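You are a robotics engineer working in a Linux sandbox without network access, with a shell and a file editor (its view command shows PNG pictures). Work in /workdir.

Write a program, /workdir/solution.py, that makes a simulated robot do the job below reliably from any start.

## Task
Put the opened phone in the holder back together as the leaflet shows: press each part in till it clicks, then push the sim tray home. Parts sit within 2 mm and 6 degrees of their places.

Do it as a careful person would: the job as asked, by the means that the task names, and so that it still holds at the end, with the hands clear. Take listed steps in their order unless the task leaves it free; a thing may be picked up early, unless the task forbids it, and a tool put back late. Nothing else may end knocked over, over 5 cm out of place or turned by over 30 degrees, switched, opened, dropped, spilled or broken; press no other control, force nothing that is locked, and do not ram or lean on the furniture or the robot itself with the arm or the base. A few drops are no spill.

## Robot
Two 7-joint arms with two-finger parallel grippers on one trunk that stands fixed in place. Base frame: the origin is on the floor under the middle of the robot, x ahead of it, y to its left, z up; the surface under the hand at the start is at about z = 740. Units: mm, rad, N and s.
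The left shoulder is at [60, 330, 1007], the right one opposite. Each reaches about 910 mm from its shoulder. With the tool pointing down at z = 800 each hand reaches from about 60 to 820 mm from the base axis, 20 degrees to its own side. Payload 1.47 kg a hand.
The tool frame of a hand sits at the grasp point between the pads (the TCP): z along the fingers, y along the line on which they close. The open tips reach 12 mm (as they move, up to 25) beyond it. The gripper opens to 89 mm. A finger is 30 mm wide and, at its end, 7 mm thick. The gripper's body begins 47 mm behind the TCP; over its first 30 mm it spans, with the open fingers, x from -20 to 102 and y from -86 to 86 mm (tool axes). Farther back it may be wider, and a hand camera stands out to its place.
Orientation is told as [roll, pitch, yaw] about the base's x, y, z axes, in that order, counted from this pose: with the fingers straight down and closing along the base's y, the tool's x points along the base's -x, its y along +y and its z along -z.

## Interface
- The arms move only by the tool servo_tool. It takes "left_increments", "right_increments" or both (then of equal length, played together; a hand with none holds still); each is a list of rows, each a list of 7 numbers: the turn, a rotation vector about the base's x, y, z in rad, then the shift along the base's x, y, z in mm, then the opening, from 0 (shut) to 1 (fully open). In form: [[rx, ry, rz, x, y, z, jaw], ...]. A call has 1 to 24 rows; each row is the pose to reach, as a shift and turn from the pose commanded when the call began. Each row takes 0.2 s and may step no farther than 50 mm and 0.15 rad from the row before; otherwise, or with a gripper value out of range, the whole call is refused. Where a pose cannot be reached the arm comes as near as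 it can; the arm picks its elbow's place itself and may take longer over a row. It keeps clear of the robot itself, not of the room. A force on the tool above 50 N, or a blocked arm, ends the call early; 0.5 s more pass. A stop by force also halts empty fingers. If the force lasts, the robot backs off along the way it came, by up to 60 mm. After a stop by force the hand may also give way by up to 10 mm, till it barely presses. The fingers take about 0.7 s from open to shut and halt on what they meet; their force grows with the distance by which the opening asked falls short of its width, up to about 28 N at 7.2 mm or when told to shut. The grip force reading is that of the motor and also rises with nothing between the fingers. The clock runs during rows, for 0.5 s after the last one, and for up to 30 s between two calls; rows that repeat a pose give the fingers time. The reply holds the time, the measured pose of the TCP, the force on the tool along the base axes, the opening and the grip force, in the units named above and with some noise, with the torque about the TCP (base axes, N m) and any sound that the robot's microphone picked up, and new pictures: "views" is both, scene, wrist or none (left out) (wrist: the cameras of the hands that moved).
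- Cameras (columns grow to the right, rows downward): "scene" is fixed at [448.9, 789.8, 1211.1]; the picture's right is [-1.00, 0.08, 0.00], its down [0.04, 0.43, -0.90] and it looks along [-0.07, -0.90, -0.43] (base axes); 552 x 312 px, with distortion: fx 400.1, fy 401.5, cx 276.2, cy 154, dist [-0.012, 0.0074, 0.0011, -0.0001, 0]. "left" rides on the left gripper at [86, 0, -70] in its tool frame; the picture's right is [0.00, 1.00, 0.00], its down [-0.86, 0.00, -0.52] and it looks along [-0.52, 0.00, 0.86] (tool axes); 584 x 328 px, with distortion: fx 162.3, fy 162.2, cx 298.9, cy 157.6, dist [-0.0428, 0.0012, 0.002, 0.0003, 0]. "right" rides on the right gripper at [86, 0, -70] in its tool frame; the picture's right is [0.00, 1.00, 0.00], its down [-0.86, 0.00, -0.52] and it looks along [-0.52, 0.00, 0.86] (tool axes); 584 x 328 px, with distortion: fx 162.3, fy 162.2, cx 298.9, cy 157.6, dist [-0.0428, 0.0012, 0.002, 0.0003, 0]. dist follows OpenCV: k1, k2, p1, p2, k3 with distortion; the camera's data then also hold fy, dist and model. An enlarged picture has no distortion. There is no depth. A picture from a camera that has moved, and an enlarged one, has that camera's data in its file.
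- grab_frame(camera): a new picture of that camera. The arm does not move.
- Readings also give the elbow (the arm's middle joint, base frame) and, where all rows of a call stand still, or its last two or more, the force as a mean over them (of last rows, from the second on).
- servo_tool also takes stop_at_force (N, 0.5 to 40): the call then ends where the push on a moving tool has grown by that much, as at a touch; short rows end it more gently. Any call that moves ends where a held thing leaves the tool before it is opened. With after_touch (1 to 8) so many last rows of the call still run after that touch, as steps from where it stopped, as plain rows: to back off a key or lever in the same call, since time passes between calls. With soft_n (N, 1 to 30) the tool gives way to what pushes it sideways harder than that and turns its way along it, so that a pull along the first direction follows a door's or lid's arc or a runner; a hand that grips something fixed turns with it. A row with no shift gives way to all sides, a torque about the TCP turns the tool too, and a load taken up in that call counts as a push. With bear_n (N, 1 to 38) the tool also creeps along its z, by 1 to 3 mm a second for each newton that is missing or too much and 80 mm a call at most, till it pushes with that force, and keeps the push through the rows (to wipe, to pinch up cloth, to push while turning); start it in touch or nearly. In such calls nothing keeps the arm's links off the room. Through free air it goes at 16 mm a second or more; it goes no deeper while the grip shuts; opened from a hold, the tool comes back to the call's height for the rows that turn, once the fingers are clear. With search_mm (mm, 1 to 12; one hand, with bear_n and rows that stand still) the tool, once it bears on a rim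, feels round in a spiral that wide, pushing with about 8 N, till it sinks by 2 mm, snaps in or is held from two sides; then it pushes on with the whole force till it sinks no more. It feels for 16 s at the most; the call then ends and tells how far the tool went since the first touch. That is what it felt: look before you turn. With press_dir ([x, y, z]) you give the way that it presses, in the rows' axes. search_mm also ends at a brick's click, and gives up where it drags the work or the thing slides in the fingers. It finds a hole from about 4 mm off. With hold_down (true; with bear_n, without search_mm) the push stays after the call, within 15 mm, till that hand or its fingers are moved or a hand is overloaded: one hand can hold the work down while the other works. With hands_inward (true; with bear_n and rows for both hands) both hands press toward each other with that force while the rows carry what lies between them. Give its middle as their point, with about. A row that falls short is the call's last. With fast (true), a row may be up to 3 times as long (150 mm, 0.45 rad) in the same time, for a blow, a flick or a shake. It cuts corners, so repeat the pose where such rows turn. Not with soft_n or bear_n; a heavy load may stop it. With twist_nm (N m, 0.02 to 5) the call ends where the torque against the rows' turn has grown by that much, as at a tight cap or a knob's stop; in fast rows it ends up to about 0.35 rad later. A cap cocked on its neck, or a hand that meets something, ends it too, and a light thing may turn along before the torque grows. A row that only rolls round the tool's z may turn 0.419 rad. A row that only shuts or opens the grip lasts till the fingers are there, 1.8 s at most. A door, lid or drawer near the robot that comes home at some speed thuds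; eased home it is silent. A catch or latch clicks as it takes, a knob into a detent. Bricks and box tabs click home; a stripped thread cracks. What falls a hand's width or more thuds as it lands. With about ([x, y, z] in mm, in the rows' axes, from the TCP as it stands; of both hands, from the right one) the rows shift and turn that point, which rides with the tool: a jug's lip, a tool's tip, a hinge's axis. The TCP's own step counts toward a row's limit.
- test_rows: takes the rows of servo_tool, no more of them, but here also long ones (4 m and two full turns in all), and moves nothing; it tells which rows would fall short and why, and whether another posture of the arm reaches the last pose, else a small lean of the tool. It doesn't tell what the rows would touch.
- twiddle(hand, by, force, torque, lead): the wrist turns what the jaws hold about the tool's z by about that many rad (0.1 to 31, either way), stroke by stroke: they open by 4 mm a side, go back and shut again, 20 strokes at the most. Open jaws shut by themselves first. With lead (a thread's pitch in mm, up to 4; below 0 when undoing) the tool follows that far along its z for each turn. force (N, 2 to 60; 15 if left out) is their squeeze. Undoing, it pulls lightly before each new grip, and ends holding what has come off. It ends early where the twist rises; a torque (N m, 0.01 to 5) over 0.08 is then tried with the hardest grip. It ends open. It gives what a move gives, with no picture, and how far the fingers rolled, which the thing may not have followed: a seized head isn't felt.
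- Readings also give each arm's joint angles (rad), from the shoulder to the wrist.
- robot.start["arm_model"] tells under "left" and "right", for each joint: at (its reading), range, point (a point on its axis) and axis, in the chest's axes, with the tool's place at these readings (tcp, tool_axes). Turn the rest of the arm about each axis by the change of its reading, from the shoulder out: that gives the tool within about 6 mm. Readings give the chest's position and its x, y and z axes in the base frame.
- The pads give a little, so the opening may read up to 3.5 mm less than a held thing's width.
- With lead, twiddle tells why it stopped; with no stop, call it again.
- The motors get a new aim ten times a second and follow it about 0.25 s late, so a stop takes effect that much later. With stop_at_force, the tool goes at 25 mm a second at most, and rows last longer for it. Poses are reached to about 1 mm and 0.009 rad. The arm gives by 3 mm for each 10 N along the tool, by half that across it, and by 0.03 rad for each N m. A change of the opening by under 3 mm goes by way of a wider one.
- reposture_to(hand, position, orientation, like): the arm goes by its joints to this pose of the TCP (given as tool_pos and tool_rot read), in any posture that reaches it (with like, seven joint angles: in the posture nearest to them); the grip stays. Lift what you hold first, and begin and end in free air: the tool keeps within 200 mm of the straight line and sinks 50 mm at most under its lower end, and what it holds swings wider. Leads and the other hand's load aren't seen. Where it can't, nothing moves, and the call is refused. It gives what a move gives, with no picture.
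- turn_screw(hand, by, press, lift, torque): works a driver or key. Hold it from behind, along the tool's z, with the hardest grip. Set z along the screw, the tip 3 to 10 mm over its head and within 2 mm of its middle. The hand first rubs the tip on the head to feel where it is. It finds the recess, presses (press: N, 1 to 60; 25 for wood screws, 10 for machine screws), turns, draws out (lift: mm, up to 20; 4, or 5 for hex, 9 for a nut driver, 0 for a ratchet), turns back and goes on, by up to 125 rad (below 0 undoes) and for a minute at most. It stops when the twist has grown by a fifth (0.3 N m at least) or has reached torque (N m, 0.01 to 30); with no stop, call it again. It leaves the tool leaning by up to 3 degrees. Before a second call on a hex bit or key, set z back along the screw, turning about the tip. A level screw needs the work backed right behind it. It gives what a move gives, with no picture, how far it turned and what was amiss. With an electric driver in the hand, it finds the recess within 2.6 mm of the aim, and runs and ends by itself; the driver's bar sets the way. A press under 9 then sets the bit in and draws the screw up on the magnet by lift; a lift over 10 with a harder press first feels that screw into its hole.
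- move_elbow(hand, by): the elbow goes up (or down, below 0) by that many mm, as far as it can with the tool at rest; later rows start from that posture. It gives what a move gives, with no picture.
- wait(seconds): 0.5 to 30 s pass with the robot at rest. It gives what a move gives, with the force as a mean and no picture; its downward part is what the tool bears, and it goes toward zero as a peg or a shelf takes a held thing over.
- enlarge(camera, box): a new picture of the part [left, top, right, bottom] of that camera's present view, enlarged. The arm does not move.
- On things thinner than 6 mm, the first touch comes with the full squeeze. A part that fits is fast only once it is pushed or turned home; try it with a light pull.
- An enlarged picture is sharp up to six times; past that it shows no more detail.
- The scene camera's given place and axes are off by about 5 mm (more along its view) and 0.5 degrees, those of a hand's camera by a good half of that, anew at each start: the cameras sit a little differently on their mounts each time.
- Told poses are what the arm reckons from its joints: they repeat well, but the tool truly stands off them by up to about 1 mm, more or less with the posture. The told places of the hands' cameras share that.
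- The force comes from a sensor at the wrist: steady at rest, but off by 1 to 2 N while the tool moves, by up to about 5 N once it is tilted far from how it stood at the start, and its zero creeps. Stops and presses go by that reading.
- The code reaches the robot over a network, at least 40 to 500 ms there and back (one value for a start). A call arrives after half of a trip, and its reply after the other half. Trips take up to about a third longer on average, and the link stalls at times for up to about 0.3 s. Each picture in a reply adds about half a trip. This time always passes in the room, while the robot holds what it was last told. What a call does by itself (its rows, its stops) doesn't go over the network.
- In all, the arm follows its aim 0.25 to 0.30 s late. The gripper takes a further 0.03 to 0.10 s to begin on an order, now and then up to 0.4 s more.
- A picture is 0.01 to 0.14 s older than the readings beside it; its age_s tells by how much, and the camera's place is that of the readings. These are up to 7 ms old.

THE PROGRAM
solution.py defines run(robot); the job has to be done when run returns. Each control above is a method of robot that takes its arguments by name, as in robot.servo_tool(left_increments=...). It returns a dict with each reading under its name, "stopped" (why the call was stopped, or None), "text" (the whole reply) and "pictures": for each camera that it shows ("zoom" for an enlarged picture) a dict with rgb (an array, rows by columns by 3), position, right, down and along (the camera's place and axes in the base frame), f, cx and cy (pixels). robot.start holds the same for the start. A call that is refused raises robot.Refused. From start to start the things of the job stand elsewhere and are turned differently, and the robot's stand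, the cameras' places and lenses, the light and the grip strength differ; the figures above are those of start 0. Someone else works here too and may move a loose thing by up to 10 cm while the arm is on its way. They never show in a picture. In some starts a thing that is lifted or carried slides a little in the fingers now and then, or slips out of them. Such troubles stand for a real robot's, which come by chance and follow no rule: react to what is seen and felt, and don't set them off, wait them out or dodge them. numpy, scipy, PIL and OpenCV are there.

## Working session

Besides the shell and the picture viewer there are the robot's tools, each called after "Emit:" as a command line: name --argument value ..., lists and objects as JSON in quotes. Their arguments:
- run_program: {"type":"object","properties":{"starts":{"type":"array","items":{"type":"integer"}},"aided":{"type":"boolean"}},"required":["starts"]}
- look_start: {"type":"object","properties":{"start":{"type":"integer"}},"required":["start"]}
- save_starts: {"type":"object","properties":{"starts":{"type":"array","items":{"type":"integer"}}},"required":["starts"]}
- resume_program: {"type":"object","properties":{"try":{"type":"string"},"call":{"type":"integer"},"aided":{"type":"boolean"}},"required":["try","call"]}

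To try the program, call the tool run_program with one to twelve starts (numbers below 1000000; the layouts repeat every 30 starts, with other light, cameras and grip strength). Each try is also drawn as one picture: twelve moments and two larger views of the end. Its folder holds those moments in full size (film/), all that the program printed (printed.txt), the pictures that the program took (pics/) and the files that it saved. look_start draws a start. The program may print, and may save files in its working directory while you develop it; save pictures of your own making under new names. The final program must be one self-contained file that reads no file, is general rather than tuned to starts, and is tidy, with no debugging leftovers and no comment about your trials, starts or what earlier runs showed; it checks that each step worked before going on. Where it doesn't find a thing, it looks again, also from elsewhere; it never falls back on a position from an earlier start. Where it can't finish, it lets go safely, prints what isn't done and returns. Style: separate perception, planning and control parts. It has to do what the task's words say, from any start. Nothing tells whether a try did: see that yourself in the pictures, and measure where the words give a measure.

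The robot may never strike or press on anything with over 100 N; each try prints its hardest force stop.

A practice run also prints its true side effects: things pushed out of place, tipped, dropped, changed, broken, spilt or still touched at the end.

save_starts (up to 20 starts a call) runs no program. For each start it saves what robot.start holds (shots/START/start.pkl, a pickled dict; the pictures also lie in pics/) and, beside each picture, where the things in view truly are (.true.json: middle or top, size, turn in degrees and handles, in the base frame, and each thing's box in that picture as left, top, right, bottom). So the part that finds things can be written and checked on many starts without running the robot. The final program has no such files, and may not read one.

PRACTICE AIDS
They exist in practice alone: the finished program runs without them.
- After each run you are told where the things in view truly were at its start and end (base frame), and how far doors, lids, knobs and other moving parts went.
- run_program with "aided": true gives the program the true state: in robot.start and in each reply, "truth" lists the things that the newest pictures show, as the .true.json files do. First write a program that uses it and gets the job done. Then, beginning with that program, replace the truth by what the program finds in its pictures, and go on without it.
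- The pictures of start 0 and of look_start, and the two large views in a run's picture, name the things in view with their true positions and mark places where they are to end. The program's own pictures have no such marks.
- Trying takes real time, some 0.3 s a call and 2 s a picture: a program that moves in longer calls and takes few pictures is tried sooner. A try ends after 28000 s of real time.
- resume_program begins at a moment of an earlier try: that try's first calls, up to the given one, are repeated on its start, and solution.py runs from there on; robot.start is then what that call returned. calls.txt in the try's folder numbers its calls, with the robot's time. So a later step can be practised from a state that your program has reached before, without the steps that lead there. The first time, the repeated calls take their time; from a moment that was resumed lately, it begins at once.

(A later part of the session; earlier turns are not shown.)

Emit:
run_program --starts '[300,301,303,304,305,306,308,310,311,314]' --aided true

```text
start 300: the program ran to its end; ended at 1356 s after 866 calls; force stops 0; side effects: none; picture: runs/049_start300/film.png
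truly, at the start (base frame, mm): loaded sim tray middle [342.0, -291.0, 755.0], turned -69.0 degrees; green main board middle [481.0, 265.0, 755.0], turned -80.0 degrees; large silver camera middle [493.0, 196.0, 757.0], turned -80.0 degrees; small gold camera middle [503.0, 142.0, 756.0], turned -80.0 degrees; black earpiece middle [444.0, 131.0, 756.0], turned -80.0 degrees; blue charging board middle [363.0, 244.0, 756.0], turned -80.0 degrees; grey loudspeaker middle [375.0, 175.0, 756.0], turned -80.0 degrees; silver phone battery middle [480.0, -243.0, 756.0], turned -69.0 degrees; orange ribbon link middle [425.0, 235.0, 754.0], turned 10.0 degrees; black board shield middle [398.0, -274.0, 755.0], turned -69.0 degrees; teal back cover middle [468.0, -376.0, 759.0], turned -69.0 degrees; blue small parts mat middle [431.0, 200.0, 747.0], turned -80.0 degrees; opened teal phone middle [460.0, -50.0, 772.0], turned -90.0 degrees; blue large parts mat middle [450.0, -327.0, 750.0], turned -69.0 degrees
truly, at the end (base frame, mm): loaded sim tray middle [342.0, -291.0, 755.0], turned -69.0 degrees; green main board middle [508.0, -60.0, 773.0], turned -90.0 degrees; large silver camera middle [493.0, 196.0, 757.0], turned -80.0 degrees; small gold camera middle [503.0, 142.0, 756.0], turned -80.0 degrees; black earpiece middle [444.0, 131.0, 756.0], turned -80.0 degrees; round vibration motor middle [395.0, -22.0, 772.0], turned -81.0 degrees; blue charging board middle [395.0, -46.0, 772.0], turned -90.0 degrees; grey loudspeaker middle [375.0, 175.0, 756.0], turned -80.0 degrees; silver phone battery middle [448.0, -50.0, 772.0], turned -90.0 degrees; orange ribbon link middle [447.0, -46.0, 775.0], turned -116.0 degrees; black board shield middle [507.0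, -60.0, 775.0], turned -90.0 degrees; teal back cover middle [460.0, -48.0, 775.0], turned -90.0 degrees; blue large parts mat middle [450.0, -327.0, 750.0], turned -69.0 degrees; blue small parts mat middle [431.0, 200.0, 747.0], turned -80.0 degrees; opened teal phone middle [460.0, -50.0, 772.0], turned -90.0 degrees
FAILED ['ribbon:False', 'shield:False']
real 948 s

start 301: the program ran to its end; ended at 1214 s after 741 calls; force stops 0; side effects: none; picture: runs/049_start301/film.png
truly, at the start (base frame, mm): loaded sim tray middle [466.0, -288.0, 755.0], turned -70.0 degrees; green main board middle [587.0, 188.0, 755.0], turned -86.0 degrees; large silver camera middle [592.0, 118.0, 757.0], turned -86.0 degrees; small gold camera middle [595.0, 63.0, 756.0], turned -86.0 degrees; black earpiece middle [536.0, 59.0, 756.0], turned -86.0 degrees; round vibration motor middle [476.0, 56.0, 756.0], turned -86.0 degrees; blue charging board middle [468.0, 180.0, 756.0], turned -86.0 degrees; grey loudspeaker middle [472.0, 110.0, 756.0], turned -86.0 degrees; silver phone battery middle [605.0, -242.0, 756.0], turned -70.0 degrees; orange ribbon link middle [529.0, 164.0, 754.0], turned 4.0 degrees; black board shield middle [522.0, -272.0, 755.0], turned -70.0 degrees; teal back cover middle [591.0, -374.0, 759.0], turned -70.0 degrees; blue small parts mat middle [531.0, 129.0, 747.0], turned -86.0 degrees; opened teal phone middle [610.0, -100.0, 772.0], turned -90.0 degrees; blue large parts mat middle [574.0, -326.0, 750.0], turned -70.0 degrees
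truly, at the end (base frame, mm): loaded sim tray middle [467.0, -288.0, 755.0], turned -70.0 degrees; green main board middle [657.0, -109.0, 773.0], turned -90.0 degrees; large silver camera middle [592.0, 118.0, 757.0], turned -86.0 degrees; small gold camera middle [595.0, 63.0, 756.0], turned -86.0 degrees; black earpiece middle [536.0, 59.0, 756.0], turned -86.0 degrees; round vibration motor middle [544.0, -71.0, 772.0], turned -84.0 degrees; blue charging board middle [544.0, -95.0, 772.0], turned -90.0 degrees; grey loudspeaker middle [472.0, 110.0, 756.0], turned -86.0 degrees; silver phone battery middle [597.0, -99.0, 772.0], turned -90.0 degrees; orange ribbon link middle [597.0, -95.0, 774.0], turned -90.0 degrees; black board shield middle [657.0, -109.0, 775.0], turned -95.0 degrees; teal back cover middle [613.0, -102.0, 774.0], turned -90.0 degrees; blue large parts mat middle [574.0, -326.0, 750.0], turned -70.0 degrees; blue small parts mat middle [531.0, 129.0, 747.0], turned -86.0 degrees; opened teal phone middle [610.0, -99.0, 772.0], turned -90.0 degrees
FAILED ['shield:False', 'cover:False']
real 857 s

start 303: the program ran to its end; ended at 1025 s after 561 calls; force stops 0; side effects: none; picture: runs/049_start303/film.png
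truly, at the start (base frame, mm): loaded sim tray middle [363.0, -233.0, 755.0], turned -77.0 degrees; green main board middle [629.0, 203.0, 755.0], turned -106.0 degrees; large silver camera middle [610.0, 136.0, 757.0], turned -106.0 degrees; small gold camera middle [594.0, 83.0, 756.0], turned -106.0 degrees; black earpiece middle [536.0, 100.0, 756.0], turned -106.0 degrees; blue charging board middle [514.0, 237.0, 756.0], turned -106.0 degrees; grey loudspeaker middle [494.0, 170.0, 756.0], turned -106.0 degrees; silver phone battery middle [506.0, -204.0, 756.0], turned -77.0 degrees; orange ribbon link middle [566.0, 201.0, 754.0], turned -16.0 degrees; black board shield middle [421.0, -224.0, 755.0], turned -77.0 degrees; teal back cover middle [477.0, -334.0, 759.0], turned -77.0 degrees; opened teal phone middle [510.0, -50.0, 772.0], turned -90.0 degrees; blue large parts mat middle [465.0, -283.0, 750.0], turned -77.0 degrees; blue small parts mat middle [556.0, 167.0, 747.0], turned -106.0 degrees
truly, at the end (base frame, mm): loaded sim tray middle [363.0, -233.0, 755.0], turned -77.0 degrees; green main board middle [558.0, -60.0, 773.0], turned -90.0 degrees; large silver camera middle [610.0, 136.0, 757.0], turned -106.0 degrees; small gold camera middle [594.0, 83.0, 756.0], turned -106.0 degrees; black earpiece middle [536.0, 100.0, 756.0], turned -106.0 degrees; round vibration motor middle [445.0, -22.0, 772.0], turned -78.0 degrees; blue charging board middle [445.0, -45.0, 772.0], turned -90.0 degrees; grey loudspeaker middle [494.0, 170.0, 756.0], turned -106.0 degrees; silver phone battery middle [498.0, -50.0, 772.0], turned -90.0 degrees; orange ribbon link middle [497.0, -45.0, 774.0], turned -90.0 degrees; black board shield middle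 [557.0, -60.0, 775.0], turned -92.0 degrees; teal back cover middle [513.0, -52.0, 774.0], turned -90.0 degrees; blue large parts mat middle [465.0, -283.0, 750.0], turned -77.0 degrees; blue small parts mat middle [556.0, 167.0, 747.0], turned -106.0 degrees; opened teal phone middle [510.0, -50.0, 772.0], turned -90.0 degrees
FAILED ['cover:False']
real 710 s

start 304: the program ran to its end; ended at 1211 s after 745 calls; force stops 0; side effects: none; picture: runs/049_start304/film.png
truly, at the start (base frame, mm): loaded sim tray middle [528.0, -232.0, 755.0], turned -89.0 degrees; green main board middle [684.0, 164.0, 755.0], turned -89.0 degrees; large silver camera middle [684.0, 94.0, 757.0], turned -89.0 degrees; small gold camera middle [685.0, 39.0, 756.0], turned -89.0 degrees; black earpiece middle [625.0, 39.0, 756.0], turned -89.0 degrees; blue charging board middle [564.0, 163.0, 756.0], turned -89.0 degrees; grey loudspeaker middle [564.0, 93.0, 756.0], turned -89.0 degrees; silver phone battery middle [674.0, -234.0, 756.0], turned -89.0 degrees; orange ribbon link middle [624.0, 144.0, 754.0], turned 1.0 degrees; black board shield middle [586.0, -235.0, 755.0], turned -89.0 degrees; teal back cover middle [618.0, -355.0, 759.0], turned -89.0 degrees; opened teal phone middle [560.0, -100.0, 772.0], turned -90.0 degrees; blue large parts mat middle [617.0, -303.0, 750.0], turned -89.0 degrees; blue small parts mat middle [624.0, 109.0, 747.0], turned -89.0 degrees; phone leaflet middle [886.0, -173.0, 873.0], turned -86.0 degrees
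truly, at the end (base frame, mm): loaded sim tray middle [528.0, -232.0, 755.0], turned -89.0 degrees; green main board middle [604.0, -109.0, 774.0], turned -90.0 degrees; large silver camera middle [684.0, 94.0, 757.0], turned -89.0 degrees; small gold camera middle [685.0, 39.0, 756.0], turned -89.0 degrees; black earpiece middle [625.0, 39.0, 756.0], turned -89.0 degrees; round vibration motor middle [491.0, -71.0, 775.0], turned -80.0 degrees; blue charging board middle [491.0, -94.0, 775.0], turned -90.0 degrees; grey loudspeaker middle [564.0, 93.0, 756.0], turned -89.0 degrees; silver phone battery middle [544.0, -99.0, 774.0], turned -90.0 degrees; orange ribbon link middle [543.0, -94.0, 776.0], turned -102.0 degrees; black board shield middle [603.0, -109.0, 776.0], turned -86.0 degrees; teal back cover middle [560.0, -99.0, 776.0], turned -90.0 degrees; blue large parts mat middle [617.0, -303.0, 750.0], turned -89.0 degrees; opened teal phone middle [556.0, -99.0, 774.0], turned -90.0 degrees; blue small parts mat middle [624.0, 109.0, 747.0], turned -89.0 degrees; phone leaflet middle [886.0, -173.0, 873.0], turned -86.0 degrees
FAILED ['ribbon:False', 'cover:False']
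real 828 s

start 305: the program ran to its end; ended at 655 s after 377 calls; force stops 0; side effects: none; picture: runs/049_start305/film.png
truly, at the start (base frame, mm): loaded sim tray middle [499.0, -191.0, 755.0], turned -111.0 degrees; green main board middle [683.0, 204.0, 755.0], turned -120.0 degrees; large silver camera middle [649.0, 143.0, 757.0], turned -120.0 degrees; small gold camera middle [621.0, 95.0, 756.0], turned -120.0 degrees; black earpiece middle [569.0, 125.0, 756.0], turned -120.0 degrees; round vibration motor middle [517.0, 155.0, 756.0], turned -120.0 degrees; blue charging board middle [579.0, 263.0, 756.0], turned -120.0 degrees; grey loudspeaker middle [545.0, 203.0, 756.0], turned -120.0 degrees; silver phone battery middle [634.0, -246.0, 756.0], turned -111.0 degrees; orange ribbon link middle [621.0, 216.0, 754.0], turned -30.0 degrees; black board shield middle [552.0, -215.0, 755.0], turned -111.0 degrees; teal back cover middle [538.0, -338.0, 759.0], turned -111.0 degrees; blue small parts mat middle [604.0, 186.0, 747.0], turned -120.0 degrees; opened teal phone middle [510.0, -50.0, 772.0], turned -90.0 degrees; blue large parts mat middle [556.0, -289.0, 750.0], turned -111.0 degrees
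truly, at the end (base frame, mm): loaded sim tray middle [499.0, -191.0, 755.0], turned -111.0 degrees; green main board middle [558.0, -60.0, 773.0], turned -90.0 degrees; large silver camera middle [649.0, 143.0, 757.0], turned -120.0 degrees; small gold camera middle [621.0, 95.0, 756.0], turned -120.0 degrees; black earpiece middle [569.0, 125.0, 756.0], turned -120.0 degrees; round vibration motor middle [445.0, -22.0, 772.0], turned -86.0 degrees; blue charging board middle [445.0, -45.0, 772.0], turned -90.0 degrees; grey loudspeaker middle [545.0, 203.0, 756.0], turned -120.0 degrees; silver phone battery middle [498.0, -50.0, 772.0], turned -90.0 degrees; orange ribbon link middle [497.0, -45.0, 774.0], turned -91.0 degrees; black board shield middle [557.0, -60.0, 775.0], turned -93.0 degrees; teal back cover middle [510.0, -50.0, 775.0], turned -90.0 degrees; blue large parts mat middle [556.0, -289.0, 750.0], turned -111.0 degrees; blue small parts mat middle [604.0, 186.0, 747.0], turned -120.0 degrees; opened teal phone middle [510.0, -50.0, 772.0], turned -90.0 degrees
FAILED []
real 441 s

start 306: the program ran to its end; ended at 1133 s after 650 calls; force stops 0; side effects: none; picture: runs/049_start306/film.png
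truly, at the start (base frame, mm): loaded sim tray middle [417.0, -297.0, 755.0], turned -58.0 degrees; green main board middle [640.0, 216.0, 755.0], turned -86.0 degrees; large silver camera middle [645.0, 146.0, 757.0], turned -86.0 degrees; small gold camera middle [650.0, 92.0, 756.0], turned -86.0 degrees; black earpiece middle [590.0, 87.0, 756.0], turned -86.0 degrees; round vibration motor middle [530.0, 82.0, 756.0], turned -86.0 degrees; blue charging board middle [520.0, 207.0, 756.0], turned -86.0 degrees; grey loudspeaker middle [526.0, 137.0, 756.0], turned -86.0 degrees; silver phone battery middle [543.0, -223.0, 756.0], turned -58.0 degrees; orange ribbon link middle [582.0, 192.0, 754.0], turned 4.0 degrees; black board shield middle [468.0, -270.0, 755.0], turned -58.0 degrees; teal back cover middle [557.0, -356.0, 759.0], turned -58.0 degrees; blue large parts mat middle [530.0, -312.0, 750.0], turned -58.0 degrees; blue small parts mat middle [584.0, 157.0, 747.0], turned -86.0 degrees; opened teal phone middle [510.0, -50.0, 772.0], turned -90.0 degrees; phone leaflet middle [846.0, 3.0, 873.0], turned -84.0 degrees
truly, at the end (base frame, mm): loaded sim tray middle [417.0, -297.0, 755.0], turned -58.0 degrees; green main board middle [558.0, -60.0, 773.0], turned -90.0 degrees; large silver camera middle [645.0, 146.0, 757.0], turned -86.0 degrees; small gold camera middle [650.0, 92.0, 756.0], turned -86.0 degrees; black earpiece middle [590.0, 87.0, 756.0], turned -86.0 degrees; round vibration motor middle [445.0, -22.0, 772.0], turned -82.0 degrees; blue charging board middle [445.0, -45.0, 772.0], turned -90.0 degrees; grey loudspeaker middle [526.0, 137.0, 756.0], turned -86.0 degrees; silver phone battery middle [498.0, -50.0, 772.0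], turned -90.0 degrees; orange ribbon link middle [497.0, -45.0, 774.0], turned -90.0 degrees; black board shield middle [557.0, -60.0, 775.0], turned -90.0 degrees; teal back cover middle [514.0, -47.0, 774.0], turned -90.0 degrees; blue large parts mat middle [530.0, -312.0, 750.0], turned -58.0 degrees; blue small parts mat middle [584.0, 157.0, 747.0], turned -86.0 degrees; opened teal phone middle [510.0, -50.0, 772.0], turned -90.0 degrees
FAILED ['cover:False']
real 811 s

start 308: the program ran to its end; ended at 1377 s after 775 calls; force stops 0; side effects: none; picture: runs/049_start308/film.png
truly, at the start (base frame, mm): loaded sim tray middle [538.0, -231.0, 755.0], turned -99.0 degrees; green main board middle [634.0, 193.0, 755.0], turned -116.0 degrees; large silver camera middle [604.0, 130.0, 757.0], turned -116.0 degrees; small gold camera middle [580.0, 80.0, 756.0], turned -116.0 degrees; black earpiece middle [526.0, 106.0, 756.0], turned -116.0 degrees; blue charging board middle [526.0, 245.0, 756.0], turned -116.0 degrees; grey loudspeaker middle [496.0, 182.0, 756.0], turned -116.0 degrees; silver phone battery middle [681.0, -259.0, 756.0], turned -99.0 degrees; orange ribbon link middle [571.0, 201.0, 754.0], turned -26.0 degrees; black board shield middle [594.0, -245.0, 755.0], turned -99.0 degrees; teal back cover middle [604.0, -368.0, 759.0], turned -99.0 degrees; opened teal phone middle [560.0, -50.0, 772.0], turned -90.0 degrees; blue large parts mat middle [613.0, -317.0, 750.0], turned -99.0 degrees; blue small parts mat middle [556.0, 170.0, 747.0], turned -116.0 degrees
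truly, at the end (base frame, mm): loaded sim tray middle [538.0, -231.0, 755.0], turned -99.0 degrees; green main board middle [608.0, -60.0, 773.0], turned -90.0 degrees; large silver camera middle [604.0, 130.0, 757.0], turned -116.0 degrees; small gold camera middle [580.0, 80.0, 756.0], turned -116.0 degrees; black earpiece middle [526.0, 106.0, 756.0], turned -116.0 degrees; round vibration motor middle [554.0, 80.0, 749.0], turned 23.0 degrees; blue charging board middle [495.0, -45.0, 772.0], turned -90.0 degrees; grey loudspeaker middle [496.0, 182.0, 756.0], turned -116.0 degrees; silver phone battery middle [548.0, -50.0, 772.0], turned -90.0 degrees; orange ribbon link middle [547.0, -45.0, 774.0], turned -89.0 degrees; black board shield middle [607.0, -60.0, 775.0], turned -87.0 degrees; teal back cover middle [560.0, -50.0, 775.0], turned -90.0 degrees; blue large parts mat middle [613.0, -317.0, 750.0], turned -99.0 degrees; blue small parts mat middle [556.0, 170.0, 747.0], turned -116.0 degrees; opened teal phone middle [560.0, -50.0, 772.0], turned -90.0 degrees
FAILED ['vibration motor:False', 'ribbon:False']
real 965 s

start 310: the program ran to its end; ended at 1021 s after 536 calls; force stops 0; side effects: none; picture: runs/049_start310/film.png
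truly, at the start (base frame, mm): loaded sim tray middle [494.0, -186.0, 755.0], turned -91.0 degrees; green main board middle [565.0, 208.0, 755.0], turned -80.0 degrees; large silver camera middle [577.0, 139.0, 757.0], turned -80.0 degrees; small gold camera middle [587.0, 85.0, 756.0], turned -80.0 degrees; black earpiece middle [528.0, 75.0, 756.0], turned -80.0 degrees; blue charging board middle [447.0, 188.0, 756.0], turned -80.0 degrees; grey loudspeaker middle [459.0, 119.0, 756.0], turned -80.0 degrees; silver phone battery middle [640.0, -192.0, 756.0], turned -91.0 degrees; orange ribbon link middle [510.0, 178.0, 754.0], turned 10.0 degrees; black board shield middle [552.0, -191.0, 755.0], turned -91.0 degrees; teal back cover middle [580.0, -311.0, 759.0], turned -91.0 degrees; blue small parts mat middle [516.0, 144.0, 747.0], turned -80.0 degrees; opened teal phone middle [560.0, -50.0, 772.0], turned -90.0 degrees; blue large parts mat middle [581.0, -259.0, 750.0], turned -91.0 degrees
truly, at the end (base frame, mm): loaded sim tray middle [494.0, -186.0, 755.0], turned -91.0 degrees; green main board middle [594.0, -162.0, 758.0], turned -91.0 degrees; large silver camera middle [577.0, 139.0, 757.0], turned -80.0 degrees; small gold camera middle [587.0, 85.0, 756.0], turned -80.0 degrees; black earpiece middle [528.0, 75.0, 756.0], turned -80.0 degrees; round vibration motor middle [481.0, -123.0, 752.0], turned -88.0 degrees; blue charging board middle [481.0, -146.0, 755.0], turned -91.0 degrees; grey loudspeaker middle [459.0, 119.0, 756.0], turned -80.0 degrees; silver phone battery middle [534.0, -151.0, 756.0], turned -91.0 degrees; orange ribbon link middle [533.0, -147.0, 757.0], turned -89.0 degrees; black board shield middle [593.0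, -162.0, 760.0], turned -88.0 degrees; teal back cover middle [560.0, -50.0, 770.0], turned -90.0 degrees; blue large parts mat middle [581.0, -259.0, 750.0], turned -91.0 degrees; opened teal phone middle [546.0, -151.0, 756.0], turned -91.0 degrees; blue small parts mat middle [516.0, 144.0, 747.0], turned -80.0 degrees; phone leaflet middle [857.0, -135.0, 873.0], turned -89.0 degrees
FAILED ['cover:False']
real 758 s

start 311: the program ran to its end; ended at 1215 s after 654 calls; force stops 0; side effects: none; picture: runs/049_start311/film.png
truly, at the start (base frame, mm): loaded sim tray middle [548.0, -181.0, 755.0], turned -86.0 degrees; green main board middle [679.0, 177.0, 755.0], turned -119.0 degrees; large silver camera middle [645.0, 116.0, 757.0], turned -119.0 degrees; blue charging board middle [574.0, 236.0, 756.0], turned -119.0 degrees; grey loudspeaker middle [540.0, 175.0, 756.0], turned -119.0 degrees; silver phone battery middle [694.0, -175.0, 756.0], turned -86.0 degrees; orange ribbon link middle [617.0, 189.0, 754.0], turned -29.0 degrees; black board shield middle [606.0, -181.0, 755.0], turned -86.0 degrees; teal back cover middle [643.0, -299.0, 759.0], turned -86.0 degrees; opened teal phone middle [560.0, -50.0, 772.0], turned -90.0 degrees; blue large parts mat middle [640.0, -247.0, 750.0], turned -86.0 degrees; blue small parts mat middle [600.0, 159.0, 747.0], turned -119.0 degrees
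truly, at the end (base frame, mm): loaded sim tray middle [548.0, -181.0, 755.0], turned -86.0 degrees; green main board middle [608.0, -60.0, 773.0], turned -90.0 degrees; large silver camera middle [645.0, 116.0, 757.0], turned -119.0 degrees; small gold camera middle [619.0, 68.0, 756.0], turned -119.0 degrees; black earpiece middle [566.0, 97.0, 756.0], turned -119.0 degrees; round vibration motor middle [482.0, 160.0, 745.0], turned -89.0 degrees; blue charging board middle [495.0, -46.0, 772.0], turned -90.0 degrees; grey loudspeaker middle [540.0, 175.0, 756.0], turned -119.0 degrees; silver phone battery middle [548.0, -50.0, 772.0], turned -90.0 degrees; orange ribbon link middle [547.0, -46.0, 774.0], turned -97.0 degrees; black board shield middle [607.0, -60.0, 775.0], turned -87.0 degrees; teal back cover middle [560.0, -50.0, 775.0], turned -90.0 degrees; blue large parts mat middle [640.0, -247.0, 750.0], turned -86.0 degrees; blue small parts mat middle [600.0, 159.0, 747.0], turned -119.0 degrees; opened teal phone middle [560.0, -50.0, 772.0], turned -90.0 degrees
FAILED ['vibration motor:False', 'ribbon:False']
real 836 s

start 314: the program ran to its end; ended at 1148 s after 619 calls; force stops 0; side effects: none; picture: runs/049_start314/film.png
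truly, at the start (base frame, mm): loaded sim tray middle [461.0, -131.0, 755.0], turned -77.0 degrees; green main board middle [510.0, 351.0, 755.0], turned -60.0 degrees; large silver camera middle [545.0, 291.0, 757.0], turned -60.0 degrees; small gold camera middle [573.0, 243.0, 756.0], turned -60.0 degrees; black earpiece middle [521.0, 213.0, 756.0], turned -60.0 degrees; blue charging board middle [406.0, 291.0, 756.0], turned -60.0 degrees; grey loudspeaker middle [441.0, 230.0, 756.0], turned -60.0 degrees; silver phone battery middle [604.0, -101.0, 756.0], turned -77.0 degrees; orange ribbon link middle [468.0, 304.0, 754.0], turned 30.0 degrees; black board shield middle [518.0, -122.0, 755.0], turned -77.0 degrees; teal back cover middle [576.0, -231.0, 759.0], turned -77.0 degrees; opened teal phone middle [510.0, 50.0, 772.0], turned -90.0 degrees; blue small parts mat middle [486.0, 273.0, 747.0], turned -60.0 degrees; blue large parts mat middle [563.0, -181.0, 750.0], turned -77.0 degrees
truly, at the end (base frame, mm): loaded sim tray middle [461.0, -131.0, 755.0], turned -77.0 degrees; green main board middle [558.0, 40.0, 773.0], turned -90.0 degrees; large silver camera middle [545.0, 291.0, 757.0], turned -60.0 degrees; small gold camera middle [573.0, 243.0, 756.0], turned -60.0 degrees; black earpiece middle [521.0, 213.0, 756.0], turned -60.0 degrees; round vibration motor middle [445.0, 78.0, 772.0], turned -87.0 degrees; blue charging board middle [445.0, 54.0, 772.0], turned -90.0 degrees; grey loudspeaker middle [441.0, 230.0, 756.0], turned -60.0 degrees; silver phone battery middle [498.0, 50.0, 772.0], turned -90.0 degrees; orange ribbon link middle [497.0, 54.0, 774.0], turned -96.0 degrees; black board shield middle [557.0, 40.0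, 775.0], turned -90.0 degrees; teal back cover middle [510.0, 50.0, 775.0], turned -90.0 degrees; blue small parts mat middle [486.0, 273.0, 747.0], turned -60.0 degrees; blue large parts mat middle [563.0, -181.0, 750.0], turned -77.0 degrees; opened teal phone middle [510.0, 50.0, 772.0], turned -90.0 degrees
FAILED ['ribbon:False']
real 753 s
```

```bash
cd /workdir; ls; wc -l src/*
```

```text
Run042: ribbon sometimes turns 10 deg at release and STILL CLICKS (must verify pose after the click); finger drag holds torsion (rotate the finger to rotate the part)
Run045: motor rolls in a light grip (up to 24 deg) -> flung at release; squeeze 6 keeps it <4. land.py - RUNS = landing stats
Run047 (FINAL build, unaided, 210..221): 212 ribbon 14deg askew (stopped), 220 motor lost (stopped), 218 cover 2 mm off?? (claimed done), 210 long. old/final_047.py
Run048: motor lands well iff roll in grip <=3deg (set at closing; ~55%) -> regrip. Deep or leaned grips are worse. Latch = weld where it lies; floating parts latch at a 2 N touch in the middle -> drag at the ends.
core_dev.py
devlib.py
dg.sh
ed.py
ex.py
explib.py
final.py
land.py
lz.py
mk.sh
mont.py
old
part.sh
pics
runs
sh.py
shots
solution.py
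src
st.py
start0
t1.py
t2.py
t3.py
t4.py
t5.py
t6.py
t7.py
t8.py
t9.py
tail_drop.py
tail_e.py
tail_flat.py
tail_full.py
tail_m.py
tail_t.py
tail_x.py
unused.py
   15 src/a_head.py
   66 src/b_geom.py
   95 src/c_models.py
   64 src/d_view.py
  190 src/e_shape.py
  150 src/f_locate.py
  355 src/g_plan.py
  181 src/h_arm.py
  265 src/i_job.py
  387 src/j_fit.py
   31 src/k_run.py
 1799 total
```

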